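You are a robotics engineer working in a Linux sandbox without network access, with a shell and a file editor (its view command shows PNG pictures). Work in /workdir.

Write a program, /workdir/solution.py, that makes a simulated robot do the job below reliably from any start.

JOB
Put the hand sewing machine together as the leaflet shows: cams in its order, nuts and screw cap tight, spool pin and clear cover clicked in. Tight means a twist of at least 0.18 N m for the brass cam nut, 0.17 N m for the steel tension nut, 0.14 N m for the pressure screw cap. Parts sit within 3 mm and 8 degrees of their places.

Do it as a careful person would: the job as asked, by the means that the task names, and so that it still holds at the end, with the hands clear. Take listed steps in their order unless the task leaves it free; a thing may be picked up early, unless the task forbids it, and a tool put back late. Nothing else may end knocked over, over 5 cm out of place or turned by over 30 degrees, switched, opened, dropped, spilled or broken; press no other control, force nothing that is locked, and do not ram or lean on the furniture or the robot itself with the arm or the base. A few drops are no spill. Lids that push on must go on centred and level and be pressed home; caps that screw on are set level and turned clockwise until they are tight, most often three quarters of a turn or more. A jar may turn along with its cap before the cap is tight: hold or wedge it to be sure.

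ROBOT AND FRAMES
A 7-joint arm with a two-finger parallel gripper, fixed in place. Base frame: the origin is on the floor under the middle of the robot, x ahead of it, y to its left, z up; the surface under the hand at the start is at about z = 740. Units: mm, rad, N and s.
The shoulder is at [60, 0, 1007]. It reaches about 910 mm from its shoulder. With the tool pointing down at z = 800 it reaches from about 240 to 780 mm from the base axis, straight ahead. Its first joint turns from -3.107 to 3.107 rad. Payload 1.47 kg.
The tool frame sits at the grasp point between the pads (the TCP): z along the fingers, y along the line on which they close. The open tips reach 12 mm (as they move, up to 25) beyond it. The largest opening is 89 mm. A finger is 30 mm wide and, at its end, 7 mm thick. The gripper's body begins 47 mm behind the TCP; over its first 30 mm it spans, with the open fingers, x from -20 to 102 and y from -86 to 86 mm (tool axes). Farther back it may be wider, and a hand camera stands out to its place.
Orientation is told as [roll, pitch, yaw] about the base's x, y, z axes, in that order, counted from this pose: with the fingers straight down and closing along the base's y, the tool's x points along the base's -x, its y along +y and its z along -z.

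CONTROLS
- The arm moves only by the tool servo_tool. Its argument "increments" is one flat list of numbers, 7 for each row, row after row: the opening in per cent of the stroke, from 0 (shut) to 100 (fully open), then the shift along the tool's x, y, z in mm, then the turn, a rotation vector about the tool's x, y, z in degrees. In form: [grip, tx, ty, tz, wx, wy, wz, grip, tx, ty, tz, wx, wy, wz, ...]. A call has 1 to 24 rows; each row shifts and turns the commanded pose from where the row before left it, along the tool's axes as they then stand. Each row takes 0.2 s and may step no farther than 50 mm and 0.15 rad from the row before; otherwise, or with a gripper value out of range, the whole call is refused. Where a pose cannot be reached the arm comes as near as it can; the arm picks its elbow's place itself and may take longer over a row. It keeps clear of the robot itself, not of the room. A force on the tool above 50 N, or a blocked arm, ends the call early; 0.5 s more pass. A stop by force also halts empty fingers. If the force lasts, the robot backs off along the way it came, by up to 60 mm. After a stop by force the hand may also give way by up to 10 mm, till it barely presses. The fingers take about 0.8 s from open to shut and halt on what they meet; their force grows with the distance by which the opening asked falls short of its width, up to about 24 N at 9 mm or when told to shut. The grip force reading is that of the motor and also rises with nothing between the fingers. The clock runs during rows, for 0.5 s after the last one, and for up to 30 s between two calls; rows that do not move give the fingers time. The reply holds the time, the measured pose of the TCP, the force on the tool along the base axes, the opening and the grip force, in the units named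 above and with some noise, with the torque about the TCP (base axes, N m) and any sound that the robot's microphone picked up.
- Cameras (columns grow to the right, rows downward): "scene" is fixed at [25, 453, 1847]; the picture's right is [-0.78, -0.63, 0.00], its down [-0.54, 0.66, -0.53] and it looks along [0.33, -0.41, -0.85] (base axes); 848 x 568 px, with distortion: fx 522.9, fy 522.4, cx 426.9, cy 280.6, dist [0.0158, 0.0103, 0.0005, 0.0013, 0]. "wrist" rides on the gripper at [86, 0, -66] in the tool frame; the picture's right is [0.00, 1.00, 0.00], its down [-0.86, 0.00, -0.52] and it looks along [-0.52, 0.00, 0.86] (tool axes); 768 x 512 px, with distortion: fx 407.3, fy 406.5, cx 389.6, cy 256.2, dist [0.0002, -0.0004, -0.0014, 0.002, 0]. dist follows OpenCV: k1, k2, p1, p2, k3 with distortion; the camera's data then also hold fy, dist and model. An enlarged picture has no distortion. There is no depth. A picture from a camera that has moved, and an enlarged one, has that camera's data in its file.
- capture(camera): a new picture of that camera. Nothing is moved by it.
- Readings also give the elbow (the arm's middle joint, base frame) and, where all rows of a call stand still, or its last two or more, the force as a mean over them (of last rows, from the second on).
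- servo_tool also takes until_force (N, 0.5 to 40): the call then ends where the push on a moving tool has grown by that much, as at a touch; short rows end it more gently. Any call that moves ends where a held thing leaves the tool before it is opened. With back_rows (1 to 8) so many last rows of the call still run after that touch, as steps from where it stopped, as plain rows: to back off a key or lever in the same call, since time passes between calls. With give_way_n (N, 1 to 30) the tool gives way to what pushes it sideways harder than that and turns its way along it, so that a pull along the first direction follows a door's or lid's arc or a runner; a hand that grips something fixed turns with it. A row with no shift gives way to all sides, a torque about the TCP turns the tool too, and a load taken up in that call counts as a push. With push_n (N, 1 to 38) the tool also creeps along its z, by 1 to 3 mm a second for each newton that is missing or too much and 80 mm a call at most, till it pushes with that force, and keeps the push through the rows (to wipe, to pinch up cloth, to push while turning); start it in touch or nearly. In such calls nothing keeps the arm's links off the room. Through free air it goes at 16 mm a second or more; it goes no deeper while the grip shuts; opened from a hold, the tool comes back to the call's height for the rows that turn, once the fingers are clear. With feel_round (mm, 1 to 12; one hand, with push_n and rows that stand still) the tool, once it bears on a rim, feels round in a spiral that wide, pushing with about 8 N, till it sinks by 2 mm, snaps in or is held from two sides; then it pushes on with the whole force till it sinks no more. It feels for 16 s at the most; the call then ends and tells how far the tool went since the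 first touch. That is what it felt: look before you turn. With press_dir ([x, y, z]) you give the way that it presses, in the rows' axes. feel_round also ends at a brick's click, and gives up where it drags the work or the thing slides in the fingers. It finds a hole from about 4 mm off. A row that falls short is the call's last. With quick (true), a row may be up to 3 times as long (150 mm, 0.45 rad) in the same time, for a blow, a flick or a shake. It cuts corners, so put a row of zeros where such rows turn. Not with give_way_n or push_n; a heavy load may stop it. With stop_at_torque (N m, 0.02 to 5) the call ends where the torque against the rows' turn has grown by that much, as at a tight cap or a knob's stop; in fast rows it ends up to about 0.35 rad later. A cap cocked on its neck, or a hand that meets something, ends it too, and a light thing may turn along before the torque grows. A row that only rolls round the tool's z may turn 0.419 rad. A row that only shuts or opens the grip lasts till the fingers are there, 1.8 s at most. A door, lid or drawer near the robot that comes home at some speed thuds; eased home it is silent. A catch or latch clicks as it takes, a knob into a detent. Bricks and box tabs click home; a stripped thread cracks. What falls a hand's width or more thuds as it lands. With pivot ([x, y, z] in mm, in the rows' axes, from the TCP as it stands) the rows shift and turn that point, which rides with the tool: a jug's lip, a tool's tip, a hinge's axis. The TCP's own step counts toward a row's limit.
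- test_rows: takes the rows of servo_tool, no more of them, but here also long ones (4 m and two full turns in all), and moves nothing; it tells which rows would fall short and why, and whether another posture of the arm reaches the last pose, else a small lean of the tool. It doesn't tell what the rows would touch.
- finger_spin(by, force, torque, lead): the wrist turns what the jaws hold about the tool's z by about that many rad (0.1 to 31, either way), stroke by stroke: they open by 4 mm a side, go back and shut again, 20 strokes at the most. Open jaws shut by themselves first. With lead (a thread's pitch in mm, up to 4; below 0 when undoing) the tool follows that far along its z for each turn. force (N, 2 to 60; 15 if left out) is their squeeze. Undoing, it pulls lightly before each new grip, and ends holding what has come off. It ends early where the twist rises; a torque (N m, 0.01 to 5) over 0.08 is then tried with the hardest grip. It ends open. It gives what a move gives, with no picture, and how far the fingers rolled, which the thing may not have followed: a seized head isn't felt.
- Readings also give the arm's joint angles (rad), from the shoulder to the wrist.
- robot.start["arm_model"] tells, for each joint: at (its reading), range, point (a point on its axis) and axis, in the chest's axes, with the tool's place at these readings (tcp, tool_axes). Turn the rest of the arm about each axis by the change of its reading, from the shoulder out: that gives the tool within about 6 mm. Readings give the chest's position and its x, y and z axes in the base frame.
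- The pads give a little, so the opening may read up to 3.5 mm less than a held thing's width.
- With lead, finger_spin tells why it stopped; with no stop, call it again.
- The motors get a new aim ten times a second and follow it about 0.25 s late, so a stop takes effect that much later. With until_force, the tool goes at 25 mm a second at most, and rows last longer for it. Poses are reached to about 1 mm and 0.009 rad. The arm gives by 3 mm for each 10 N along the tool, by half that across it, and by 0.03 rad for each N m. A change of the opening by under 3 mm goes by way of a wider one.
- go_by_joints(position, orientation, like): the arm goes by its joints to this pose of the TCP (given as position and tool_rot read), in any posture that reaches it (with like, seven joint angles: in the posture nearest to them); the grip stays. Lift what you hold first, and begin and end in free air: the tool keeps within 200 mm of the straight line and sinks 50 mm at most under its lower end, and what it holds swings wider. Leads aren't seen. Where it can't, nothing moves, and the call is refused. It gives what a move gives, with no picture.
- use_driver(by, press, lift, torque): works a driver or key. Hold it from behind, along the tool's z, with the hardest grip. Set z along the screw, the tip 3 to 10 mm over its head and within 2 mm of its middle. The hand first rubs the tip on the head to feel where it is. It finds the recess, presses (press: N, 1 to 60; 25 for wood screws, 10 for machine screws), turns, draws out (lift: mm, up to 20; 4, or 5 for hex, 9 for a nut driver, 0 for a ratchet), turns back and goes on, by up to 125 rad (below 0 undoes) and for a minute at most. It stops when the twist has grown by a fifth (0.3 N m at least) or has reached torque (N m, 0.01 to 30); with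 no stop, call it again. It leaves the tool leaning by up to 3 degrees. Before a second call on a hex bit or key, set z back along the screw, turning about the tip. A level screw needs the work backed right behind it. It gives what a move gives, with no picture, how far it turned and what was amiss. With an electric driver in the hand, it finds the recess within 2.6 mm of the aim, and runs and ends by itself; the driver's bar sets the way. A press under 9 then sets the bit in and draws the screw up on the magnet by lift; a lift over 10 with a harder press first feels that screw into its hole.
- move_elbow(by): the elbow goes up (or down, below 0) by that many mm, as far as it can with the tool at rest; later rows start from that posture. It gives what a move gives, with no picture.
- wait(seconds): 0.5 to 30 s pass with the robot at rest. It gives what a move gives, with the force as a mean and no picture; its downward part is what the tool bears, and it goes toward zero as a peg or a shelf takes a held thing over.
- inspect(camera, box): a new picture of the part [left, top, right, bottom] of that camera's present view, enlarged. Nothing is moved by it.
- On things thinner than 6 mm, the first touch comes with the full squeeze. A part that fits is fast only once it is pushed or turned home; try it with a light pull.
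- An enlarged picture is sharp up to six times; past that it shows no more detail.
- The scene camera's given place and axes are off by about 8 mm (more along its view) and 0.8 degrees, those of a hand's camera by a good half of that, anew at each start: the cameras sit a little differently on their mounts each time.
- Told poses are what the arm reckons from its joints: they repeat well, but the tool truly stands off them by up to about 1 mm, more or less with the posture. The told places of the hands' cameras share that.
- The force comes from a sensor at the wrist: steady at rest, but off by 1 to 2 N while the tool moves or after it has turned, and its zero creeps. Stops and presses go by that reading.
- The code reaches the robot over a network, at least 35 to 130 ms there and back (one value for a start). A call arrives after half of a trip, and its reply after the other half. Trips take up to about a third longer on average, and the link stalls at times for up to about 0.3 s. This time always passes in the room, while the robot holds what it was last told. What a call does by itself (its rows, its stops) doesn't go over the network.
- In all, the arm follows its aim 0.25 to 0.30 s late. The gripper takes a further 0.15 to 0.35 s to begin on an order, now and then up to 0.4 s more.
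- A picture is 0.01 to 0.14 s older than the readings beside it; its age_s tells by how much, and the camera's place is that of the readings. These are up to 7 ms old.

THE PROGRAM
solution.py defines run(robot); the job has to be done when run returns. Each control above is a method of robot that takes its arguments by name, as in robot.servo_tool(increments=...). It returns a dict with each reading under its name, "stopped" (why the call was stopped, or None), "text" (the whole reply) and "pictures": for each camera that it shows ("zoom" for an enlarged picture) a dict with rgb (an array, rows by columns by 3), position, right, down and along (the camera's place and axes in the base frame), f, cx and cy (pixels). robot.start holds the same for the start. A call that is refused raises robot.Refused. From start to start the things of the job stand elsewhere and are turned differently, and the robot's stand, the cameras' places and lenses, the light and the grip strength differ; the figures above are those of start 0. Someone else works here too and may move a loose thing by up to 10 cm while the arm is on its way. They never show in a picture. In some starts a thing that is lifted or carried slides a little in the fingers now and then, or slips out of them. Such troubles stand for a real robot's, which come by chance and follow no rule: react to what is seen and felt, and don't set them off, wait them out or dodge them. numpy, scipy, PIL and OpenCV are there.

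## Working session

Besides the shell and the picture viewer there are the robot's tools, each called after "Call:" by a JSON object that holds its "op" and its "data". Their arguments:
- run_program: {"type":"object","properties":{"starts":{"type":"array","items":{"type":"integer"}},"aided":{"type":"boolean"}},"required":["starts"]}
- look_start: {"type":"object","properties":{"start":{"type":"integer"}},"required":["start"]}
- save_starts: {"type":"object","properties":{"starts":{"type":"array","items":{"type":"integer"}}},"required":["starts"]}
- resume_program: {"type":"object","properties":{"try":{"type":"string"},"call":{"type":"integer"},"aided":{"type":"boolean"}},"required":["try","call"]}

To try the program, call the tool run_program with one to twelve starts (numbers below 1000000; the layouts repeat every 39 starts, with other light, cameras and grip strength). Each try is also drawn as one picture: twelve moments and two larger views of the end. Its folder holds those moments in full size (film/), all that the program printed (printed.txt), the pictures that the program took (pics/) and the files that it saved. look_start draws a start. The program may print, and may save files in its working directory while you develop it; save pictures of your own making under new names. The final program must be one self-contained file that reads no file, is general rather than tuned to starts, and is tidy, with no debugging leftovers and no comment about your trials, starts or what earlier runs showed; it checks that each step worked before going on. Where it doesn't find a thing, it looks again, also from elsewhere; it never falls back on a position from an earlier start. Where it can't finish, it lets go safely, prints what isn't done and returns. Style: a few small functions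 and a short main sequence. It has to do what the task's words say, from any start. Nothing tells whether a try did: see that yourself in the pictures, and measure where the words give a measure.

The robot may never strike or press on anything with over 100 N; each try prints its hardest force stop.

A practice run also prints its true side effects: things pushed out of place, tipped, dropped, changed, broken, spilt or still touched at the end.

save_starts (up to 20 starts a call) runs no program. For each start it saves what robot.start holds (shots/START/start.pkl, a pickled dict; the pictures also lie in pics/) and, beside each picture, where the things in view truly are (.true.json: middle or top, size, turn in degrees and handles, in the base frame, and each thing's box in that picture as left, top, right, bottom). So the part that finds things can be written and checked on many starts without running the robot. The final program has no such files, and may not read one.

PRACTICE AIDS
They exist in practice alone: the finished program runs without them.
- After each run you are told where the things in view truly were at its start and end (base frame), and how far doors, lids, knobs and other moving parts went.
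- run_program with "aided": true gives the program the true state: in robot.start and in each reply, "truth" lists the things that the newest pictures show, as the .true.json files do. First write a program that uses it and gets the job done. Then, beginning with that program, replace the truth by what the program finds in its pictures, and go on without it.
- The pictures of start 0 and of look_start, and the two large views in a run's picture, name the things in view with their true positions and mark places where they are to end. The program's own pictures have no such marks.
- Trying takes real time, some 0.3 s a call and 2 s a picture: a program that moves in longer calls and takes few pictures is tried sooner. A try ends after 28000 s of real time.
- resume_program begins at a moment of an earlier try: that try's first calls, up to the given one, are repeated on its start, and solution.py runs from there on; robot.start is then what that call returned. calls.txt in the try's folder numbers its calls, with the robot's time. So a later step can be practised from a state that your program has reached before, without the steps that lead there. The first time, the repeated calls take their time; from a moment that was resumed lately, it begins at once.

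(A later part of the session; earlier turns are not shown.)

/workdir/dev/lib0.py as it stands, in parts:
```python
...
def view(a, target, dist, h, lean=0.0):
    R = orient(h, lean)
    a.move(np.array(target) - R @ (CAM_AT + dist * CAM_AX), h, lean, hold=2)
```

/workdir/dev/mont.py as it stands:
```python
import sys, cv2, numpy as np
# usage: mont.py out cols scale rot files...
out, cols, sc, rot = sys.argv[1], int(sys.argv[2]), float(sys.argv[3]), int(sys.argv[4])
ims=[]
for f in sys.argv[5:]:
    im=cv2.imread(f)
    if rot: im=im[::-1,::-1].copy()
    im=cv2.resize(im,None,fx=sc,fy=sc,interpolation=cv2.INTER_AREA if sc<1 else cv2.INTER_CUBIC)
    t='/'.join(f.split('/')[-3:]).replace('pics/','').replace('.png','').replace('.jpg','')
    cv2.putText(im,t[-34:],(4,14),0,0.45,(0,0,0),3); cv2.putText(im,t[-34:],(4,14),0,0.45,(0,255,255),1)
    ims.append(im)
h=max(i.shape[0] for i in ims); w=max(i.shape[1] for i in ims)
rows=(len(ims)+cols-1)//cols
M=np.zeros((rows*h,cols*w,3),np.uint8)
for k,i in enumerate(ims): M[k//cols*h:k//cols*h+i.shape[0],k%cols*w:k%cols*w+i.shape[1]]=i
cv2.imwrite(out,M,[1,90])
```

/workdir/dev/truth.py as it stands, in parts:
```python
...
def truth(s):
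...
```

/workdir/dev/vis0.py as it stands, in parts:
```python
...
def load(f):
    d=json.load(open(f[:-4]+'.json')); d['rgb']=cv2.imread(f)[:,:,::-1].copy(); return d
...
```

View /workdir/v/a.jpg

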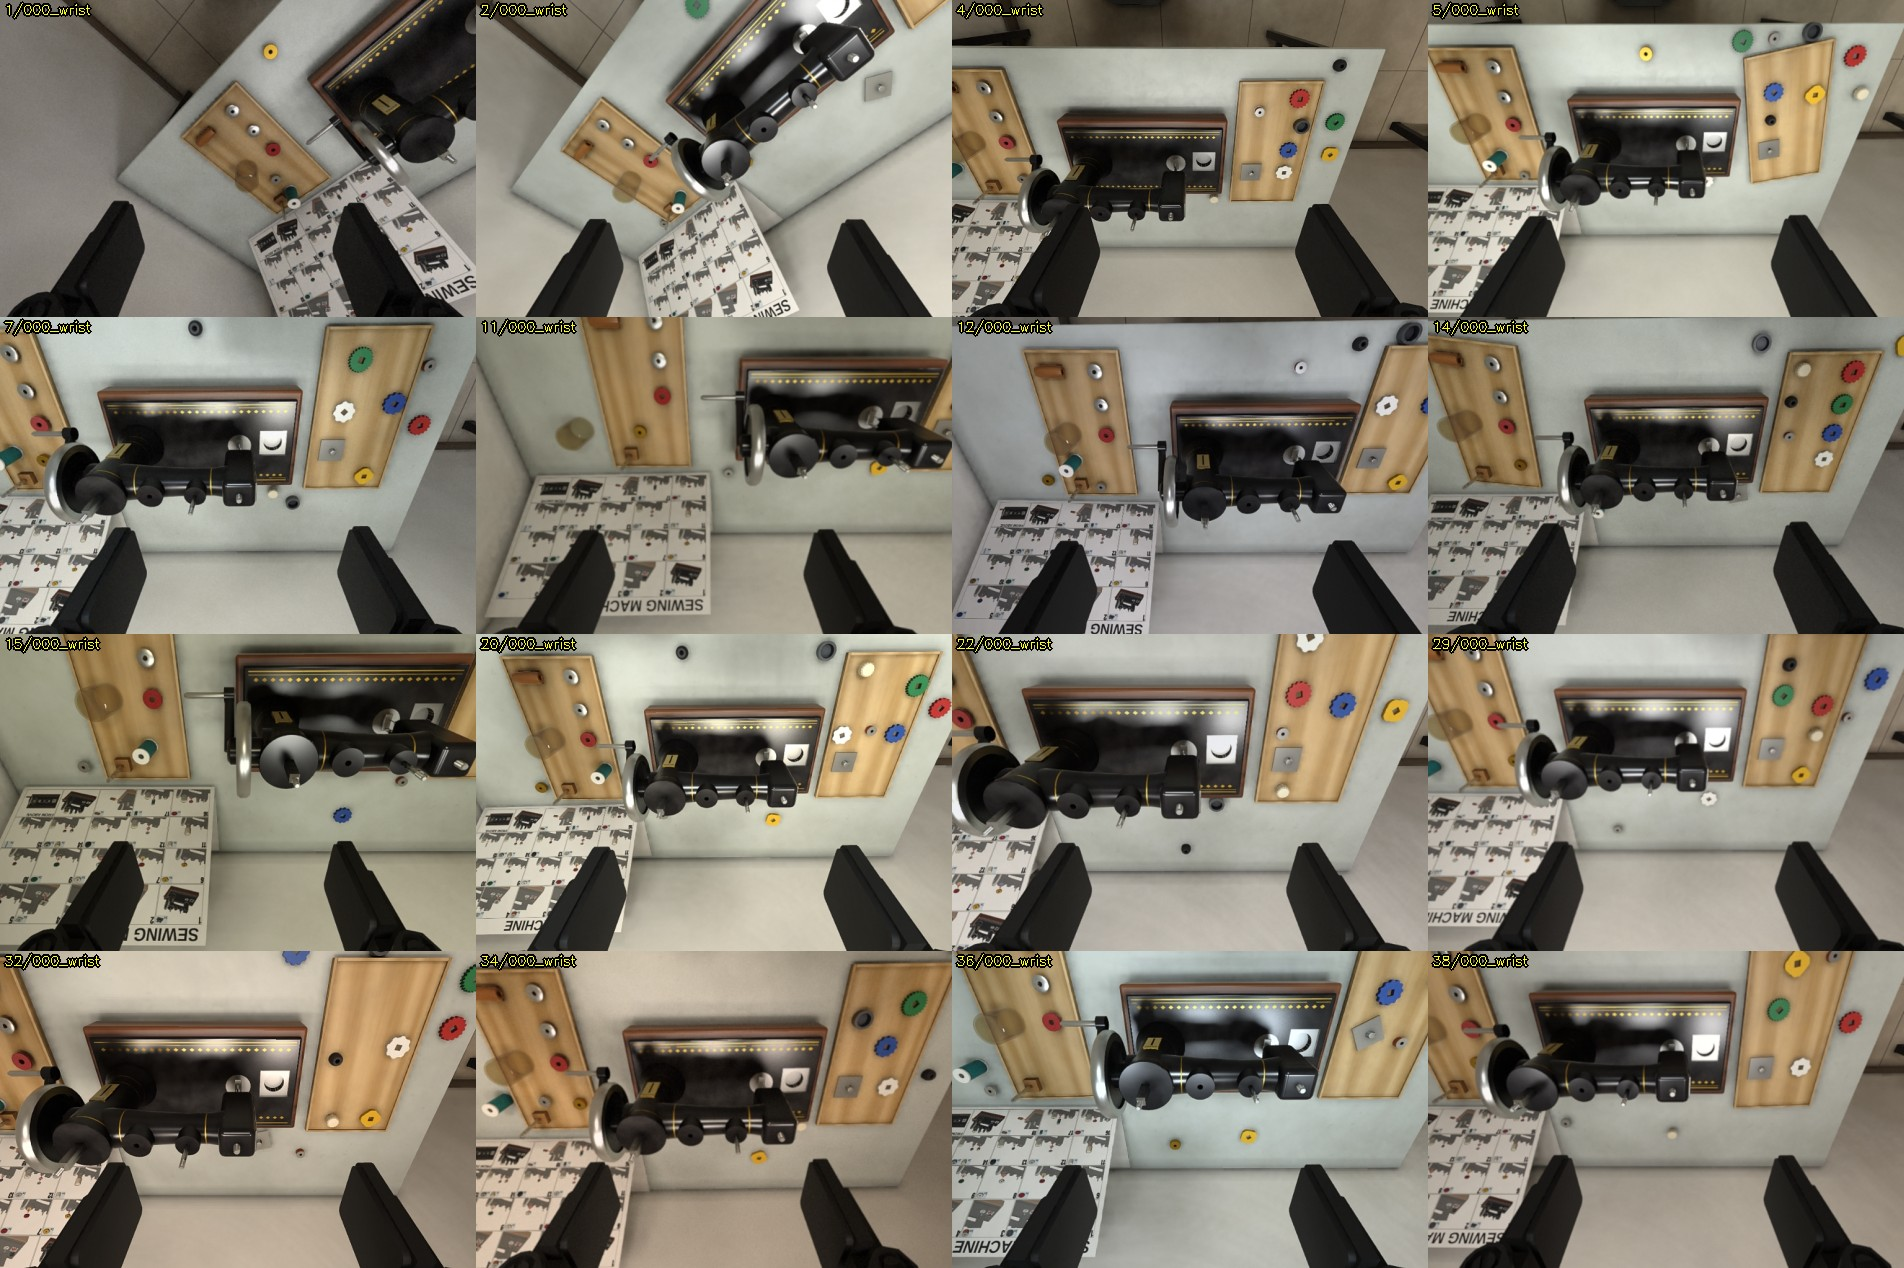

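```bash
mkdir -p /workdir/src; cd /workdir; cat > src/a_base.py <<'E'
"""Puts the hand sewing machine together as its leaflet shows, guided by the wrist camera and by touch."""
from collections import namedtuple

import cv2
import numpy as np
from scipy.optimize import least_squares, linear_sum_assignment
from scipy.spatial.transform import Rotation

TABLE = 740.0                       # height of the table top; the calibration refines it
TRAVEL = 1120.0                     # at this height the hand and its load pass over everything
SHOULDER = np.array([60.0, 0.0, 1007.0])
LENS = np.array([86.0, 0.0, -66.0])  # the wrist camera's place in the tool frame
UP = np.array([0.0, 0.0, 1.0])
STROKE = 88.8


class Failed(Exception):
    """A step did not work."""


# ---------------------------------------------------------------- geometry

def turn(angle):
    return Rotation.from_euler('z', angle).as_matrix()


def attitude(heading, lean=0.0):
    """Tool axes: the camera side faces `heading`, and the hand's body tips that way by `lean`."""
    return Rotation.from_euler('ZY', [heading, lean]).as_matrix() @ np.diag([1.0, -1.0, -1.0])


def azimuth(point):
    return np.arctan2(point[1] - SHOULDER[1], point[0] - SHOULDER[0])


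def wrap(angle, period=2 * np.pi):
    return (angle + period / 2) % period - period / 2


def unit(vector):
    return vector / (np.linalg.norm(vector, axis=-1, keepdims=True) + 1e-12)


def grid(xs, ys, z):
    x, y = np.meshgrid(xs, ys)
    return np.stack([x, y, np.full(x.shape, float(z))], -1)


class Frame(namedtuple('Frame', 'origin axes')):
    """A right-handed frame within the base frame."""

    def out(self, *point):
        return self.origin + np.asarray(point if len(point) == 3 else point[0], float) @ self.axes.T

    def into(self, point):
        return (np.asarray(point, float) - self.origin) @ self.axes

    @property
    def yaw(self):
        return np.arctan2(self.axes[1, 0], self.axes[0, 0])


def wrist_of(point, axes):
    """Where the arm's wrist joint stands for a tool pose."""
    flange = point - 246.8 * axes[:, 2]
    outward = flange - SHOULDER + 80 * UP * (np.linalg.norm(flange - SHOULDER) < 450)
    return flange - 76 * unit(outward - (outward @ axes[:, 2]) * axes[:, 2])


def stretch(point, heading, lean):
    """Distance from the shoulder to the wrist; the arm works well between 150 and 620."""
    return np.linalg.norm(wrist_of(np.asarray(point, float), attitude(heading, lean)) - SHOULDER)


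# ---------------------------------------------------------------- pictures

class View:
    """One picture with its camera; `fix` is how the camera truly sits on its mount."""

    def __init__(self, picture, fix):
        self.rgb = np.asarray(picture['rgb'])
        left, _, right = np.linalg.svd(np.array([picture['right'], picture['down'], picture['along']], float).T)
        self.told = Frame(np.array(picture['position'], float), left @ right)
        self.focal = np.array([picture['f'], picture.get('fy', picture['f'])])
        self.centre = np.array([picture['cx'], picture['cy']])
        self.dist = np.array(picture.get('dist', np.zeros(5)), float)
        self.correct(fix)

    def correct(self, fix):
        self.eye = Frame(self.told.out(fix[:3]), self.told.axes @ Rotation.from_rotvec(fix[3:]).as_matrix())
        return self

    def pixel(self, points):
        q = self.eye.into(points)
        x, y = np.moveaxis(np.clip(q[..., :2] / np.maximum(q[..., 2:], 1), -3, 3), -1, 0)
        k1, k2, p1, p2, _ = self.dist
        r = x * x + y * y
        gain = 1 + k1 * r + k2 * r * r + 2 * p1 * y + 2 * p2 * x
        return np.stack([x * gain + p2 * r, y * gain + p1 * r], -1) * self.focal + self.centre

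    def rays(self, pixels):
        lens = np.array([[self.focal[0], 0, self.centre[0]], [0, self.focal[1], self.centre[1]], [0, 0, 1]])
        flat = cv2.undistortPoints(np.asarray(pixels, float).reshape(-1, 1, 2), lens, self.dist)[:, 0]
        return np.c_[flat, np.ones(len(flat))] @ self.eye.axes.T

    def sample(self, points):
        """Colours at a two-dimensional array of points; NaN outside the picture."""
        where = self.pixel(points).astype(np.float32)
        return cv2.remap(self.rgb.astype(np.float32), where[..., 0], where[..., 1], cv2.INTER_LINEAR,
                         borderMode=cv2.BORDER_CONSTANT, borderValue=(np.nan,) * 3)


# ---------------------------------------------------------------- the arm

class Arm:
    """Keeps track of the commanded pose (point, heading, lean) and turns goals into servo rows."""

    def __init__(self, robot):
        self.robot, self.fix, self.opening = robot, np.zeros(6), STROKE
        self.take(robot.start)
        self.resync()

    def take(self, reply):
        self.reply = reply
        axes = Rotation.from_euler('xyz', reply['tool_rot']).as_matrix() @ np.diag([-1.0, 1.0, -1.0])
        self.tool = Frame(np.array(reply['position'], float), axes)
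        self.width = reply['gripper_width']
        return reply

    def resync(self):
        self.point, self.axes = self.tool
        heading = np.arctan2(self.axes[0, 1], -self.axes[1, 1])
        unwound = azimuth(self.point) - self.reply['joint angles'][6]
        self.heading = unwound + wrap(heading - unwound)
        self.lean = np.arctan2(-self.axes[2, 0], -self.axes[2, 2])

    def servo(self, rows, **options):
        """Rows of shift and turn at the present opening; True if the robot ended them early."""
        grip = float(np.clip(self.opening / STROKE * 100, 0, 100))
        for first in range(0, len(rows), 24):
            numbers = [float(v) for row in rows[first:first + 24] for v in (grip, *row)]
            if self.take(self.robot.servo_tool(increments=numbers, **options))['stopped']:
                return True
        return False

    def follow(self, poses, step=45.0, **options):
        """Go through (point, heading, lean) poses in straight lines; True if the last was reached."""
        rows, last, at, axes = [], np.r_[self.point, self.heading, self.lean], self.point, self.axes
        for pose in (np.r_[tuple(p)] for p in poses):
            change = pose - last
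            count = max(1, int(np.ceil(max(np.linalg.norm(change[:3]) / step, np.linalg.norm(change[3:]) / 0.135))))
            for between in np.linspace(last, pose, count + 1)[1:]:
                turned = attitude(*between[3:])
                spin = Rotation.from_matrix(axes.T @ turned).as_rotvec(degrees=True)
                rows.append([*(between[:3] - at) @ axes, *spin])
                at, axes = between[:3], turned
            last = pose
        stopped = self.servo(rows, **options)
        on_line = stopped and "row's line" in self.reply['stopped']
        if on_line:
            way = unit(at - self.point)
            at = self.point + way * ((self.tool.origin - self.point) @ way)
        if on_line or not (stopped or 'out of reach' in self.reply['text']):
            self.point, self.axes, self.heading, self.lean = at, axes, last[3], last[4]
            return not stopped
        self.resync()
        return False

    def move(self, point, heading=None, lean=None, **options):
        heading = self.heading if heading is None else heading
        return self.follow([(point, heading, self.lean if lean is None else lean)], **options)

    def look(self, box=None):
        if box is None:
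            return View(self.robot.capture(camera='wrist')['pictures']['wrist'], self.fix)
        return View(self.robot.inspect(camera='wrist', box=[int(v) for v in box])['pictures']['zoom'], self.fix)

    def look_from(self, eye, heading, lean):
        """A picture with the camera at `eye`, or as near to it as the arm reaches."""
        point = np.asarray(eye, float) - attitude(heading, lean) @ LENS
        while stretch(point, heading, lean) > 620:
            point[:2] -= 10 * unit(point[:2] - SHOULDER[:2])
        self.move(point, heading, lean)
        return self.look()

    def unwind(self):
        """Rise, and take the plain posture with the elbow up and the wrist in mid range."""
        self.move([*self.point[:2], max(self.point[2], TRAVEL + 70)])
        side = float(np.clip(azimuth(self.point), 0.0, 0.7))
        point = np.r_[SHOULDER[:2], 1230] + turn(side) @ [330, 0, 0]
        angles = Rotation.from_matrix(attitude(side, -0.65) @ np.diag([-1.0, 1.0, -1.0])).as_euler('xyz')
        self.take(self.robot.go_by_joints(position=point.tolist(), orientation=angles.tolist(),
                                          like=[side, -0.9, 0.0, 1.1, 0.0, 1.4, 0.0]))
        self.resync()
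E
cat > src/b_machine.py <<'E'


# ---------------------------------------------------------------- the machine
# Its frame: origin on the table under the middle of the bed, x towards the hand wheel, y to the back.

BED = 60.5
PITCH = 13.177
MARKS = grid((np.arange(24) - 11.5) * PITCH, [-66.03, 66.03], BED).reshape(-1, 3)  # the gold diamonds on the bed


def goldness(colours):
    return np.nan_to_num(np.minimum(colours[..., 0], colours[..., 1]) - colours[..., 2])


def peaks(score, floor, spacing):
    """Rows and columns of the local maxima above `floor`, best first."""
    tops = (score >= cv2.dilate(score, np.ones((spacing, spacing), np.uint8))) & (score > floor)
    rows, columns = np.nonzero(tops)
    order = np.argsort(-score[rows, columns])
    return rows[order], columns[order]


def find_marks(view):
    """The machine's frame as one picture shows it, and how many of the diamonds agree."""
    points = grid(np.arange(0, 860), np.arange(-500, 760), TABLE + BED)
    colours = view.sample(points)
    gold = cv2.GaussianBlur(goldness(colours), (0, 0), 1.8)
    xx, yy, xy = (cv2.Sobel(gold, -1, *order) / 4 for order in ((2, 0), (0, 2), (1, 1)))
    blobs = points[peaks(-(xx + yy) / 2 - np.hypot((xx - yy) / 2, xy), 0.5, 7)][:400, :2]
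    grey = np.nan_to_num(colours.mean(-1), nan=255).astype(np.uint8)
    dark = cv2.medianBlur(grey[::2, ::2], 25).T < 0.7 * np.median(view.rgb)
    best = (0, 0.0, np.zeros(2))
    for yaw in np.radians(np.arange(0, 180)):
        votes = (blobs[:, None] - (MARKS @ turn(yaw).T)[:, :2]).reshape(-1, 2)
        count = np.histogram2d(*votes.T, dark.shape, [[0, 860], [-500, 760]])[0]
        count = cv2.blur(count, (3, 3)) * dark
        if count.max() > best[0]:
            best = (count.max(), yaw, np.array(np.unravel_index(count.argmax(), count.shape)) * 2 + [1, -499])
    _, yaw, middle = best
    yaw += np.pi * (np.sin(azimuth(middle) - yaw) < 0)
    frames = [Frame(np.r_[middle, TABLE] + turn(yaw) @ [k * PITCH, 0, 0], turn(yaw)) for k in range(-4, 5)]
    counts = [len(measure_marks(view, frame)[0]) for frame in frames]
    return frames[int(np.argmax(counts))], max(counts)


def measure_marks(view, machine):
    """Those diamonds that show near their expected places, and their exact pixels."""
    patch = grid(np.linspace(-PITCH / 2, PITCH / 2, 27), np.linspace(-5, 5, 21), 0)
    marks, pixels = [], []
    for mark in MARKS:
        middle = mark
        for _ in range(3):
            gold = goldness(view.sample(machine.out(middle + patch)))
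            gold -= (gold[:, :4].mean(1) + gold[:, -4:].mean(1))[:, None] / 2
            weight = np.maximum(gold - gold.max() / 3, 0)[..., None] + 1e-9
            middle = middle + (weight * patch).sum((0, 1)) / weight.sum()
        spread = np.sqrt((weight * patch ** 2).sum((0, 1)) / weight.sum())[:2]
        if gold.max() > 14 and np.linalg.norm(middle - mark) < 3.5 and 0.6 < spread.min() < spread.max() < 2.2:
            marks.append(mark)
            pixels.append(view.pixel(machine.out(middle)))
    return np.array(marks).reshape(-1, 3), np.array(pixels).reshape(-1, 2)
E
cat > dev/t3.py <<'E'
import sys,pickle,time; sys.path.insert(0,'dev')
exec(open('src/a_base.py').read()+open('src/b_machine.py').read())
np.set_printoptions(suppress=True,precision=1)
for s in range(39):
    st=pickle.load(open(f'shots/{s}/start.pkl','rb')); v=View(st['pictures']['wrist'],np.zeros(6)); t=time.time()
    F,n=find_marks(v); print(s,F.origin,round(np.degrees(F.yaw),1),n,round(time.time()-t,1))
E
python3 dev/t3.py
```

```text
0 [489. -75. 740.] -90.0 24 0.7
1 [425. 401. 740.] -46.0 21 0.6
2 [388.3 373.7 740. ] -45.0 18 0.6
3 [343. 485. 740.] -45.0 24 0.6
4 [531. 131. 740.] -91.0 41 0.7
5 [479.   88.2 740. ] -90.0 26 0.6
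6 [321. 439. 740.] -45.0 32 0.6
7 [433. -67. 740.] -90.0 28 0.6
8 [391. 375. 740.] -45.0 25 0.6
9 [481. -69. 740.] -90.0 30 0.6
10 [371.1 463.6 740. ] -44.0 10 0.6
11 [437. 123. 740.] -91.0 24 0.6
12 [531.   44.5 740. ] -90.0 19 0.6
13 [483.9 -10.3 740. ] -91.0 13 0.6
14 [529. -13. 740.] -90.0 25 0.6
15 [485.  25. 740.] -90.0 24 0.6
16 [387. 439. 740.] -46.0 26 0.6
17 [479.2  80.2 740. ] -91.0 23 0.6
18 [481.   32.5 740. ] -90.0 28 0.6
19 [534.8  33.8 740. ] -91.0 31 0.6
20 [435. 133. 740.] -90.0 25 0.7
21 [487.   -5.5 740. ] -90.0 17 0.6
22 [485.5 107.3 740. ] -91.0 27 0.6
23 [433. -17. 740.] -90.0 24 0.7
24 [429.  29. 740.] -90.0 32 0.7
25 [489.  145.4 740. ] -90.0 26 0.7
26 [533.   67.7 740. ] -90.0 17 0.6
27 [433.9 -16.3 740. ] -91.0 20 0.7
28 [477.   84.5 740. ] -90.0 21 0.6
29 [481. -67. 740.] -90.0 27 0.6
30 [531.  25. 740.] -90.0 24 0.7
31 [435.   36.5 740. ] -90.0 21 0.7
32 [531.  79. 740.] -91.0 28 0.6
33 [439.  37. 740.] -89.0 24 0.6
34 [439.2  27.8 740. ] -89.0 25 0.6
35 [491.  33. 740.] -90.0 31 0.6
36 [435. 131. 740.] -90.0 24 0.6
37 [357. 395. 740.] -45.0 35 0.6
38 [483.  -14.2 740. ] -90.0 28 0.6
```

```bash
cd /workdir; cat > dev/col1.py <<'E'

import json, time
np.set_printoptions(suppress=True, precision=2)
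class Rec:
    def __init__(s,r): s.r=r; s.start=r.start; s.truth={}; s.note(r.start)
    def note(s,r):
        for t in r.get('truth',[]):
            k=t['name']
            if k=='tension disc' and k in s.truth and np.hypot(*(np.array(s.truth[k]['centre'][:2])-t['centre'][:2]))>5: k+=' 2'
            s.truth[k]=t
        return r
    def __getattr__(s,n): return lambda **k: s.note(getattr(s.r,n)(**k))
def run(robot):
    t0=time.time(); rec=Rec(robot); arm=Arm(rec); arm.unwind()
    log=lambda tag: print(tag,arm.reply['time_s'],np.round(arm.reply['joint angles'],1).tolist(),arm.reply['elbow'],'REACH' if 'reach' in arm.reply['text'] else '')
    log('unwound')
    M,n=find_marks(arm.look()); print(M.origin,n)
    h=M.yaw+np.pi/2
    v=arm.look_from(M.out(0,0,470),h,-0.7); log('top'); M,n=find_marks(v); print(M.origin,n)
    for eye,dh,lean in [((0,0,500),1.3,-0.6),((90,0,430),1.57,0),((0,0,500),-1.3,-0.6),((-170,0,430),-1.57,0),((0,190,430),0,0)]:
        arm.look_from(M.out(*eye),h+dh,lean); log('cal')
    for u,vv in [(-150,150),(-430,120),(-430,-150),(-150,-190),(150,-190),(430,-150),(430,60),(150,150)]:
        eye=M.out(u,vv,470); arm.look_from(eye,h+0.5*(azimuth(eye)-h),-0.6); log('sur')
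    arm.look_from(M.out(420,-60,500),h,-1.1); log('leaf'); arm.look([134,0,634,333])
    json.dump(rec.truth,open('truth.json','w')); print(len(rec.truth),t0%10000,time.time()%10000)
E
cat src/a_base.py src/b_machine.py dev/col1.py > solution.py
```

```text
(no output)
```

Call:
{"op": "run_program", "data": {"starts": [1,7,11,14], "aided": true}}

```text
start 1: the program ran to its end; ended at 49 s after 34 calls; force stops 0; side effects: none; picture: runs/013_start1/film.png
truly, at the start (base frame, mm): bobbin case middle [172.0, 377.0, 747.0], turned 180.0 degrees; orange bobbin middle [492.0, 627.0, 746.0], turned -22.0 degrees; bobbin cover plate middle [262.0, 613.0, 758.0], turned -45.0 degrees; blue stitch cam middle [43.0, 645.0, 744.0], turned 147.0 degrees; yellow stitch cam middle [144.0, 604.0, 753.0], turned 94.0 degrees; red stitch cam middle [106.0, 536.0, 753.0], turned 118.0 degrees; white stitch cam middle [111.0, 709.0, 744.0], turned 35.0 degrees; green stitch cam middle [219.0, 566.0, 753.0], turned 125.0 degrees; tension disc middle [548.0, 56.0, 758.0], turned -45.0 degrees; tension disc middle [593.0, 101.0, 758.0], turned -45.0 degrees; spring cup middle [329.0, 268.0, 748.0], turned 143.0 degrees; red spool felt middle [639.0, 146.0, 758.0], turned -45.0 degrees; teal thread spool middle [759.0, 199.0, 777.0], turned 37.0 degrees; wooden crank handle middle [607.0, -4.0, 761.0], turned 135.0 degrees; brass cam nut middle [433.0, 128.0, 747.0], turned -177.0 degrees; clear cam cover middle [698.0, 87.0, 779.0], turned -45.0 degrees
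truly, at the end (base frame, mm): bobbin case middle [172.0, 377.0, 747.0], turned 180.0 degrees; orange bobbin middle [492.0, 627.0, 746.0], turned -22.0 degrees; bobbin cover plate middle [262.0, 613.0, 758.0], turned -45.0 degrees; blue stitch cam middle [43.0, 645.0, 744.0], turned 147.0 degrees; yellow stitch cam middle [144.0, 604.0, 753.0], turned 94.0 degrees; red stitch cam middle [106.0, 536.0, 753.0], turned 118.0 degrees; white stitch cam middle [111.0, 709.0, 744.0], turned 35.0 degrees; green stitch cam middle [219.0, 566.0, 753.0], turned 125.0 degrees; tension disc middle [548.0, 56.0, 758.0], turned -45.0 degrees; tension disc middle [593.0, 101.0, 758.0], turned -45.0 degrees; spring cup middle [329.0, 268.0, 748.0], turned 143.0 degrees; red spool felt middle [639.0, 146.0, 758.0], turned -45.0 degrees; teal thread spool middle [759.0, 199.0, 777.0], turned 37.0 degrees; wooden crank handle middle [607.0, -4.0, 761.0], turned 135.0 degrees; brass cam nut middle [433.0, 128.0, 747.0], turned -177.0 degrees; clear cam cover middle [698.0, 87.0, 779.0], turned -45.0 degrees
unwound 4.5 [0.2, -0.9, -0.0, 2.3, 0.0, 1.1, 0.0] [-134.0, -38.8, 1230.2] 
[433. 401. 740.] 24
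top 8.3 [0.5, -0.3, 0.3, 2.3, 0.1, 0.5, -0.0] [10.1, -5.0, 1299.9] 
[429. 405. 740.] 47
cal 12.5 [0.6, 0.2, -0.1, 1.5, 0.6, 1.5, -1.6] [141.0, 51.0, 1288.9] 
cal 15.0 [0.7, 0.3, -0.2, 1.2, 0.1, 1.6, -1.9] [183.9, 83.0, 1265.1] 
cal 21.0 [1.1, 0.2, 0.0, 1.4, -0.6, 1.6, 1.7] [110.1, 108.1, 1279.9] 
cal 22.7 [1.2, 0.5, 0.1, 1.0, -0.1, 1.7, 2.1] [124.0, 169.1, 1243.9] 
cal 25.8 [0.7, 0.5, 0.3, 1.0, -0.1, 1.7, 0.1] [196.0, 124.0, 1240.8] 
sur 27.5 [0.8, 0.3, 0.3, 1.5, -0.3, 0.8, 0.3] [144.2, 109.9, 1269.9] 
sur 30.2 [1.2, 0.6, 0.3, 1.0, -0.5, 1.0, 0.6] [112.0, 205.0, 1215.9] 
sur 32.9 [1.2, -0.0, 0.5, 1.9, -0.4, 0.8, 0.7] [47.9, 42.2, 1301.1] 
sur 35.8 [1.2, -0.8, 0.1, 2.5, -0.1, 0.8, 0.4] [-2.0, -168.0, 1245.1] 
sur 38.0 [0.9, -1.0, -0.4, 2.6, -0.4, 1.0, 0.1] [-61.8, -187.8, 1203.0] 
sur 40.2 [1.1, -0.5, -1.1, 2.1, -0.3, 0.8, -0.2] [51.1, -131.0, 1274.1] 
sur 42.7 [2.5, -0.6, -2.1, 1.4, -0.4, 0.8, -0.1] [225.8, -72.1, 1243.1] 
sur 45.6 [2.8, -0.4, -2.0, 1.6, -0.5, 0.8, 0.2] [215.9, 0.1, 1260.8] 
leaf 48.7 [1.8, -0.9, -1.5, 1.9, -0.4, 0.4, -0.6] [163.9, -206.2, 1195.1] 
16 9671.330284118652 9731.156390666962

start 7: the program ran to its end; ended at 42 s after 34 calls; force stops 0; side effects: none; picture: runs/013_start7/film.png
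truly, at the start (base frame, mm): bobbin case middle [612.0, 130.0, 747.0], turned -122.0 degrees; orange bobbin middle [304.0, 347.0, 746.0], turned -137.0 degrees; bobbin cover plate middle [469.0, 198.0, 758.0], turned -90.0 degrees; blue stitch cam middle [370.0, 301.0, 753.0], turned 69.0 degrees; yellow stitch cam middle [533.0, 282.0, 753.0], turned -90.0 degrees; red stitch cam middle [418.0, 372.0, 744.0], turned -76.0 degrees; white stitch cam middle [385.0, 207.0, 753.0], turned 52.0 degrees; green stitch cam middle [292.0, 218.0, 753.0], turned -13.0 degrees; tension disc middle [277.0, -398.0, 758.0], turned -90.0 degrees; tension disc middle [341.0, -398.0, 758.0], turned -90.0 degrees; spring cup middle [241.0, -72.0, 748.0], turned 38.0 degrees; red spool felt middle [405.0, -398.0, 758.0], turned -90.0 degrees; teal thread spool middle [469.0, -482.0, 777.0], turned -90.0 degrees; wooden crank handle middle [277.0, -482.0, 761.0], turned 90.0 degrees; brass cam nut middle [487.0, -424.0, 755.0], turned 80.0 degrees; clear cam cover middle [489.0, -594.0, 770.0], turned 95.0 degrees
truly, at the end (base frame, mm): bobbin case middle [612.0, 130.0, 747.0], turned -122.0 degrees; orange bobbin middle [304.0, 347.0, 746.0], turned -137.0 degrees; bobbin cover plate middle [469.0, 198.0, 758.0], turned -90.0 degrees; blue stitch cam middle [370.0, 301.0, 753.0], turned 69.0 degrees; yellow stitch cam middle [533.0, 282.0, 753.0], turned -90.0 degrees; red stitch cam middle [418.0, 372.0, 744.0], turned -76.0 degrees; white stitch cam middle [385.0, 207.0, 753.0], turned 52.0 degrees; green stitch cam middle [292.0, 218.0, 753.0], turned -13.0 degrees; spring cup middle [241.0, -72.0, 748.0], turned 38.0 degrees; red spool felt middle [405.0, -398.0, 758.0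], turned -90.0 degrees; teal thread spool middle [469.0, -482.0, 777.0], turned -90.0 degrees; brass cam nut middle [487.0, -424.0, 755.0], turned 80.0 degrees; clear cam cover middle [489.0, -594.0, 770.0], turned 95.0 degrees; steel tension nut middle [548.0, -438.0, 755.0], turned 176.0 degrees; pressure screw cap middle [577.0, 79.0, 752.0], turned -164.0 degrees; spool pin middle [533.0, -482.0, 790.0], turned -90.0 degrees
unwound 4.3 [0.0, -0.9, 0.0, 2.3, -0.0, 1.1, 0.0] [-137.1, -3.9, 1230.1] 
[437. -65. 740.] 48
top 6.6 [-0.0, -1.0, -0.2, 2.7, -0.1, 0.7, -0.2] [-150.1, -6.9, 1218.1] 
[435. -65. 740.] 48
cal 10.1 [0.8, -0.7, -1.0, 1.9, 0.0, 1.5, -1.4] [-19.1, -150.8, 1251.1] 
cal 11.9 [1.0, -0.5, -1.2, 1.7, -0.4, 1.6, -1.8] [34.1, -124.1, 1276.0] 
cal 17.3 [-0.1, -0.5, 0.3, 2.1, -0.5, 1.4, 1.5] [-27.0, 22.9, 1291.0] 
cal 19.6 [-0.0, -0.2, 0.4, 1.8, 0.1, 1.5, 2.0] [45.9, 21.9, 1304.0] 
cal 22.8 [-0.1, 0.0, 0.0, 1.6, 0.0, 1.5, -0.1] [121.2, -8.1, 1297.9] 
sur 24.7 [-0.0, -0.4, 0.2, 2.2, 0.0, 0.7, 0.1] [3.9, 11.2, 1299.1] 
sur 26.9 [0.1, -0.1, 0.6, 1.9, -0.3, 0.7, 0.5] [83.2, 32.0, 1302.0] 
sur 29.1 [0.5, -0.8, 0.6, 2.4, 0.2, 0.9, 0.4] [-109.9, -57.1, 1244.9] 
sur 31.2 [0.5, -1.6, 0.1, 2.7, -0.1, 1.5, 0.3] [-200.0, -140.9, 1042.9] 
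sur 33.4 [0.2, -1.7, -0.5, 2.6, -0.7, 1.6, 0.3] [-225.0, -84.0, 1027.0] 
sur 35.6 [0.5, -1.4, -1.0, 2.0, -1.2, 1.4, 0.1] [-156.0, -183.0, 1099.1] 
sur 37.4 [1.1, -1.2, -1.2, 1.6, -1.2, 1.3, 0.2] [-11.0, -258.0, 1137.1] 
sur 39.5 [1.2, -1.1, -1.1, 2.0, -1.2, 1.2, 0.5] [22.0, -244.9, 1171.0] 
leaf 41.9 [0.9, -1.7, -1.0, 1.8, -1.1, 1.1, -0.4] [-82.8, -260.9, 1000.1] 
16 9673.11569738388 9729.805518865585

start 11: the program ran to its end; ended at 44 s after 34 calls; force stops 0; side effects: none; picture: runs/013_start11/film.png
truly, at the start (base frame, mm): bobbin case middle [242.0, 258.0, 747.0], turned 166.0 degrees; orange bobbin middle [427.0, 402.0, 755.0], turned -130.0 degrees; bobbin cover plate middle [482.0, 402.0, 758.0], turned -91.0 degrees; blue stitch cam middle [374.0, 495.0, 753.0], turned 12.0 degrees; yellow stitch cam middle [576.0, 296.0, 744.0], turned 64.0 degrees; red stitch cam middle [235.0, 322.0, 744.0], turned 144.0 degrees; white stitch cam middle [358.0, 417.0, 753.0], turned 140.0 degrees; green stitch cam middle [293.0, 508.0, 753.0], turned 143.0 degrees; tension disc middle [277.0, -198.0, 758.0], turned -90.0 degrees; tension disc middle [341.0, -198.0, 758.0], turned -90.0 degrees; spring cup middle [361.0, 588.0, 748.0], turned 96.0 degrees; red spool felt middle [405.0, -198.0, 758.0], turned -90.0 degrees; wooden crank handle middle [277.0, -282.0, 761.0], turned 90.0 degrees; brass cam nut middle [480.0, -254.0, 755.0], turned -121.0 degrees; clear cam cover middle [479.0, -386.0, 770.0], turned 4.0 degrees; steel tension nut middle [588.0, -62.0, 747.0], turned 20.0 degrees
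truly, at the end (base frame, mm): bobbin case middle [242.0, 258.0, 747.0], turned 166.0 degrees; orange bobbin middle [427.0, 402.0, 755.0], turned -130.0 degrees; bobbin cover plate middle [482.0, 402.0, 758.0], turned -91.0 degrees; blue stitch cam middle [374.0, 495.0, 753.0], turned 12.0 degrees; yellow stitch cam middle [576.0, 296.0, 744.0], turned 64.0 degrees; red stitch cam middle [235.0, 322.0, 744.0], turned 144.0 degrees; white stitch cam middle [358.0, 417.0, 753.0], turned 140.0 degrees; green stitch cam middle [293.0, 508.0, 753.0], turned 143.0 degrees; tension disc middle [277.0, -198.0, 758.0], turned -90.0 degrees; tension disc middle [341.0, -198.0, 758.0], turned -90.0 degrees; spring cup middle [361.0, 588.0, 748.0], turned 96.0 degrees; red spool felt middle [405.0, -198.0, 758.0], turned -90.0 degrees; teal thread spool middle [222.0, -322.0, 768.0], turned -56.0 degrees; wooden crank handle middle [277.0, -282.0, 761.0], turned 90.0 degrees; brass cam nut middle [480.0, -254.0, 755.0], turned -121.0 degrees; clear cam cover middle [479.0, -386.0, 770.0], turned 4.0 degrees
unwound 4.3 [-0.0, -0.9, 0.0, 2.2, 0.0, 1.1, -0.0] [-137.0, 0.9, 1229.9] 
[437. 141. 740.] 48
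top 6.9 [0.0, -0.9, 0.4, 2.6, 0.1, 0.7, 0.3] [-136.0, 18.0, 1230.2] 
[437. 141. 740.] 47
cal 10.6 [0.7, -0.6, -0.5, 2.2, 0.2, 1.2, -1.1] [-23.2, -107.8, 1271.8] 
cal 12.4 [0.7, -0.4, -0.6, 2.0, -0.2, 1.5, -1.4] [15.0, -72.0, 1292.2] 
cal 17.6 [0.0, -0.1, 0.7, 1.7, -0.5, 1.8, 2.0] [70.9, 34.0, 1302.9] 
cal 19.8 [0.2, 0.3, 0.8, 1.3, -0.2, 1.6, 2.5] [182.9, 66.1, 1270.1] 
cal 23.1 [-0.3, 0.1, 0.6, 1.5, -0.1, 1.5, 0.3] [140.0, 6.9, 1294.1] 
sur 24.9 [-0.3, -0.2, 0.8, 2.0, -0.1, 0.7, 0.3] [63.9, 40.0, 1301.9] 
sur 27.5 [0.5, 0.6, 0.8, 1.1, -0.9, 1.1, 0.9] [226.9, 123.9, 1220.0] 
sur 30.3 [0.3, 0.1, 1.1, 1.8, -0.6, 0.9, 1.0] [91.1, 57.1, 1297.9] 
sur 33.2 [0.7, -1.1, 0.4, 2.6, 0.1, 1.0, 0.4] [-135.1, -127.0, 1192.9] 
sur 35.5 [0.5, -1.7, -0.0, 2.7, -0.3, 1.6, 0.4] [-205.9, -133.2, 1016.0] 
sur 37.5 [0.3, -1.5, -0.7, 2.5, -0.9, 1.5, 0.3] [-203.1, -128.0, 1060.1] 
sur 39.3 [0.9, -1.1, -1.0, 2.1, -1.1, 1.2, 0.4] [-64.0, -222.0, 1161.9] 
sur 41.5 [1.3, -0.8, -1.0, 2.2, -1.0, 1.0, 0.7] [49.0, -198.8, 1227.9] 
leaf 43.7 [0.6, -1.7, -1.0, 2.5, -1.2, 0.9, 0.0] [-148.8, -211.1, 993.1] 
19 9671.73821258545 9730.444504261017

start 14: the program ran to its end; ended at 44 s after 34 calls; force stops 0; side effects: none; picture: runs/013_start14/film.png
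truly, at the start (base frame, mm): bobbin case middle [345.0, 145.0, 747.0], turned -100.0 degrees; orange bobbin middle [531.0, 237.0, 755.0], turned -157.0 degrees; bobbin cover plate middle [697.0, 146.0, 749.0], turned 104.0 degrees; blue stitch cam middle [525.0, 333.0, 753.0], turned -90.0 degrees; yellow stitch cam middle [349.0, 423.0, 744.0], turned -19.0 degrees; red stitch cam middle [397.0, 332.0, 753.0], turned -90.0 degrees; white stitch cam middle [589.0, 333.0, 753.0], turned -90.0 degrees; green stitch cam middle [461.0, 332.0, 753.0], turned -90.0 degrees; tension disc middle [373.0, -375.0, 758.0], turned -97.0 degrees; tension disc middle [437.0, -383.0, 758.0], turned -97.0 degrees; spring cup middle [454.0, 224.0, 757.0], turned 86.0 degrees; red spool felt middle [500.0, -391.0, 758.0], turned -97.0 degrees; teal thread spool middle [718.0, -214.0, 768.0], turned 78.0 degrees; wooden crank handle middle [363.0, -459.0, 761.0], turned 83.0 degrees; brass cam nut middle [598.0, -392.0, 755.0], turned -178.0 degrees; clear cam cover middle [490.0, -474.0, 779.0], turned -97.0 degrees
truly, at the end (base frame, mm): bobbin case middle [345.0, 145.0, 747.0], turned -100.0 degrees; orange bobbin middle [531.0, 237.0, 755.0], turned -157.0 degrees; bobbin cover plate middle [697.0, 146.0, 749.0], turned 104.0 degrees; blue stitch cam middle [525.0, 333.0, 753.0], turned -90.0 degrees; yellow stitch cam middle [349.0, 423.0, 744.0], turned -19.0 degrees; red stitch cam middle [397.0, 332.0, 753.0], turned -90.0 degrees; white stitch cam middle [589.0, 333.0, 753.0], turned -90.0 degrees; green stitch cam middle [461.0, 332.0, 753.0], turned -90.0 degrees; tension disc middle [373.0, -375.0, 758.0], turned -97.0 degrees; tension disc middle [437.0, -383.0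, 758.0], turned -97.0 degrees; spring cup middle [454.0, 224.0, 757.0], turned 86.0 degrees; red spool felt middle [500.0, -391.0, 758.0], turned -97.0 degrees; teal thread spool middle [718.0, -214.0, 768.0], turned 78.0 degrees; wooden crank handle middle [363.0, -459.0, 761.0], turned 83.0 degrees; brass cam nut middle [598.0, -392.0, 755.0], turned -178.0 degrees; clear cam cover middle [490.0, -474.0, 779.0], turned -97.0 degrees
unwound 4.4 [-0.0, -0.9, 0.0, 2.3, 0.0, 1.1, -0.0] [-138.0, 0.9, 1230.0] 
[539. -21. 740.] 28
top 6.6 [0.0, -0.6, -0.1, 2.5, 0.0, 0.5, -0.1] [-49.1, -4.1, 1284.0] 
[537. -23. 740.] 48
cal 10.0 [0.7, -0.0, -1.1, 1.7, 0.6, 1.6, -1.7] [97.9, -27.9, 1300.8] 
cal 11.7 [0.6, 0.3, -1.2, 1.4, 0.3, 1.6, -2.2] [179.0, 17.2, 1279.0] 
cal 16.8 [0.5, -0.1, -0.1, 1.8, -0.6, 1.5, 1.7] [88.1, 4.9, 1303.0] 
cal 19.5 [0.5, 0.2, -0.1, 1.4, 0.0, 1.5, 2.0] [157.0, 49.9, 1284.1] 
cal 22.6 [0.1, 0.4, -0.2, 1.1, 0.1, 1.6, -0.1] [231.0, 3.0, 1251.0] 
sur 24.6 [0.3, 0.0, -0.1, 1.9, -0.1, 0.7, 0.2] [114.0, 12.1, 1299.0] 
sur 26.8 [0.6, 0.3, 0.1, 1.4, -0.3, 0.8, 0.5] [177.9, 81.9, 1268.2] 
sur 29.5 [0.7, -0.4, 0.3, 2.2, -0.3, 0.8, 0.7] [8.9, -22.0, 1298.9] 
sur 31.6 [0.7, -1.2, -0.0, 2.7, -0.3, 1.1, 0.5] [-138.9, -155.9, 1163.9] 
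sur 33.7 [0.3, -1.4, -0.5, 2.6, -0.7, 1.3, 0.3] [-196.9, -105.0, 1114.9] 
sur 36.6 [0.6, -1.0, -1.1, 2.0, -0.9, 1.1, 0.1] [-110.0, -168.0, 1184.0] 
sur 38.3 [1.4, -0.9, -1.6, 1.5, -0.9, 1.0, 0.1] [64.1, -231.2, 1195.0] 
sur 40.4 [1.5, -0.7, -1.4, 1.8, -0.9, 0.9, 0.4] [107.0, -186.7, 1234.0] 
leaf 43.5 [1.0, -1.4, -1.3, 1.8, -1.0, 0.7, -0.4] [-52.9, -266.0, 1077.0] 
18 9671.34495139122 9729.532761096954
```

```bash
cd /workdir; tail -qn1 runs/013*/printed.txt
```

```text
16 9671.330284118652 9731.156390666962
19 9671.73821258545 9730.444504261017
18 9671.34495139122 9729.532761096954
16 9673.11569738388 9729.805518865585
```

```bash
cd /workdir; python3 dev/mont.py v/a.jpg 4 0.62 0 $(ls runs/013_start11/pics/*_{wrist,zoom}.png | sort | tail -16)
```

```text
(no output)
```

View /workdir/v/a.jpg

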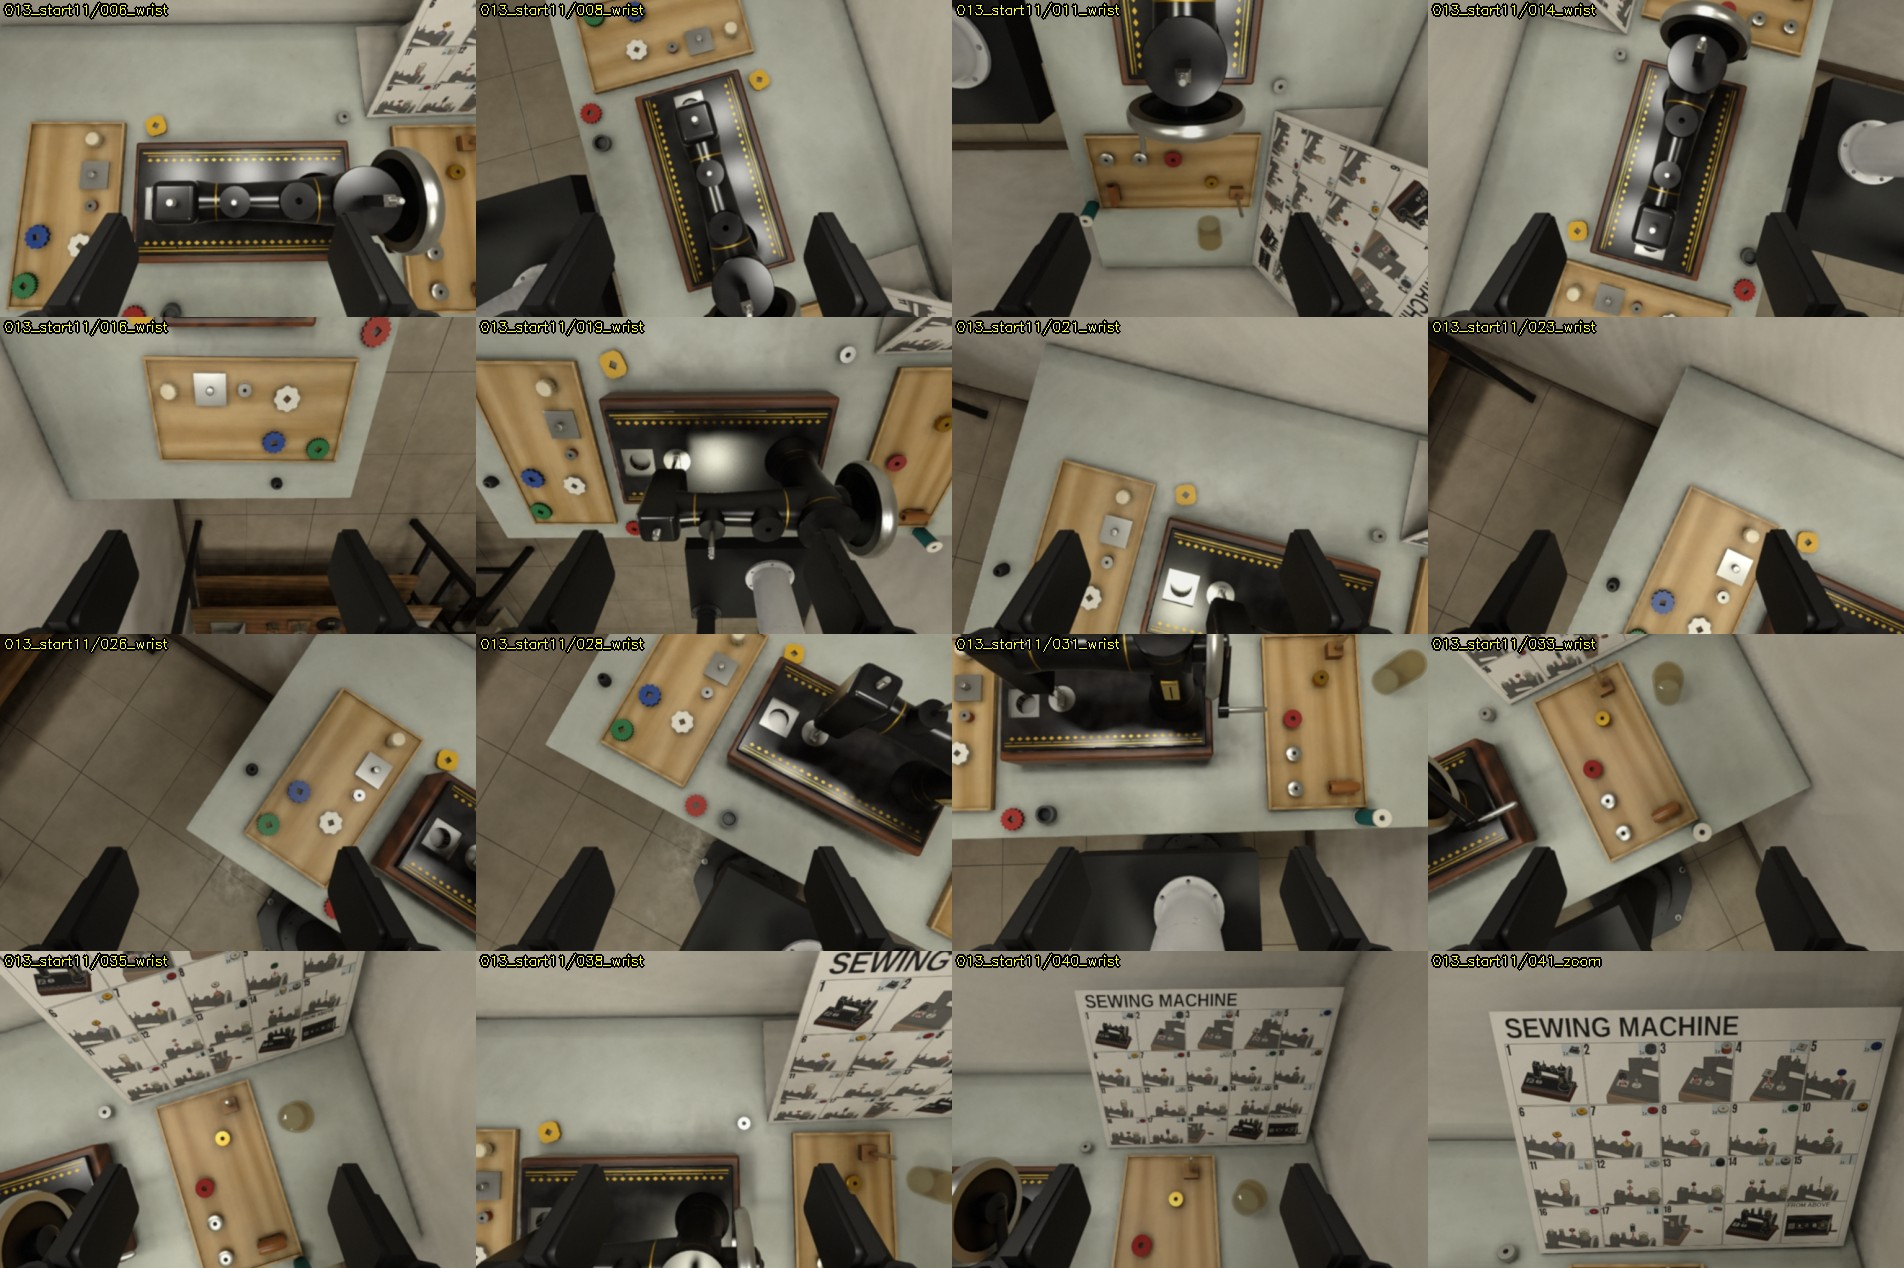

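```bash
cd /workdir; python3 dev/mont.py v/b.jpg 2 1.0 0 runs/013_start*/pics/*_zoom.png
```

```text
(no output)
```

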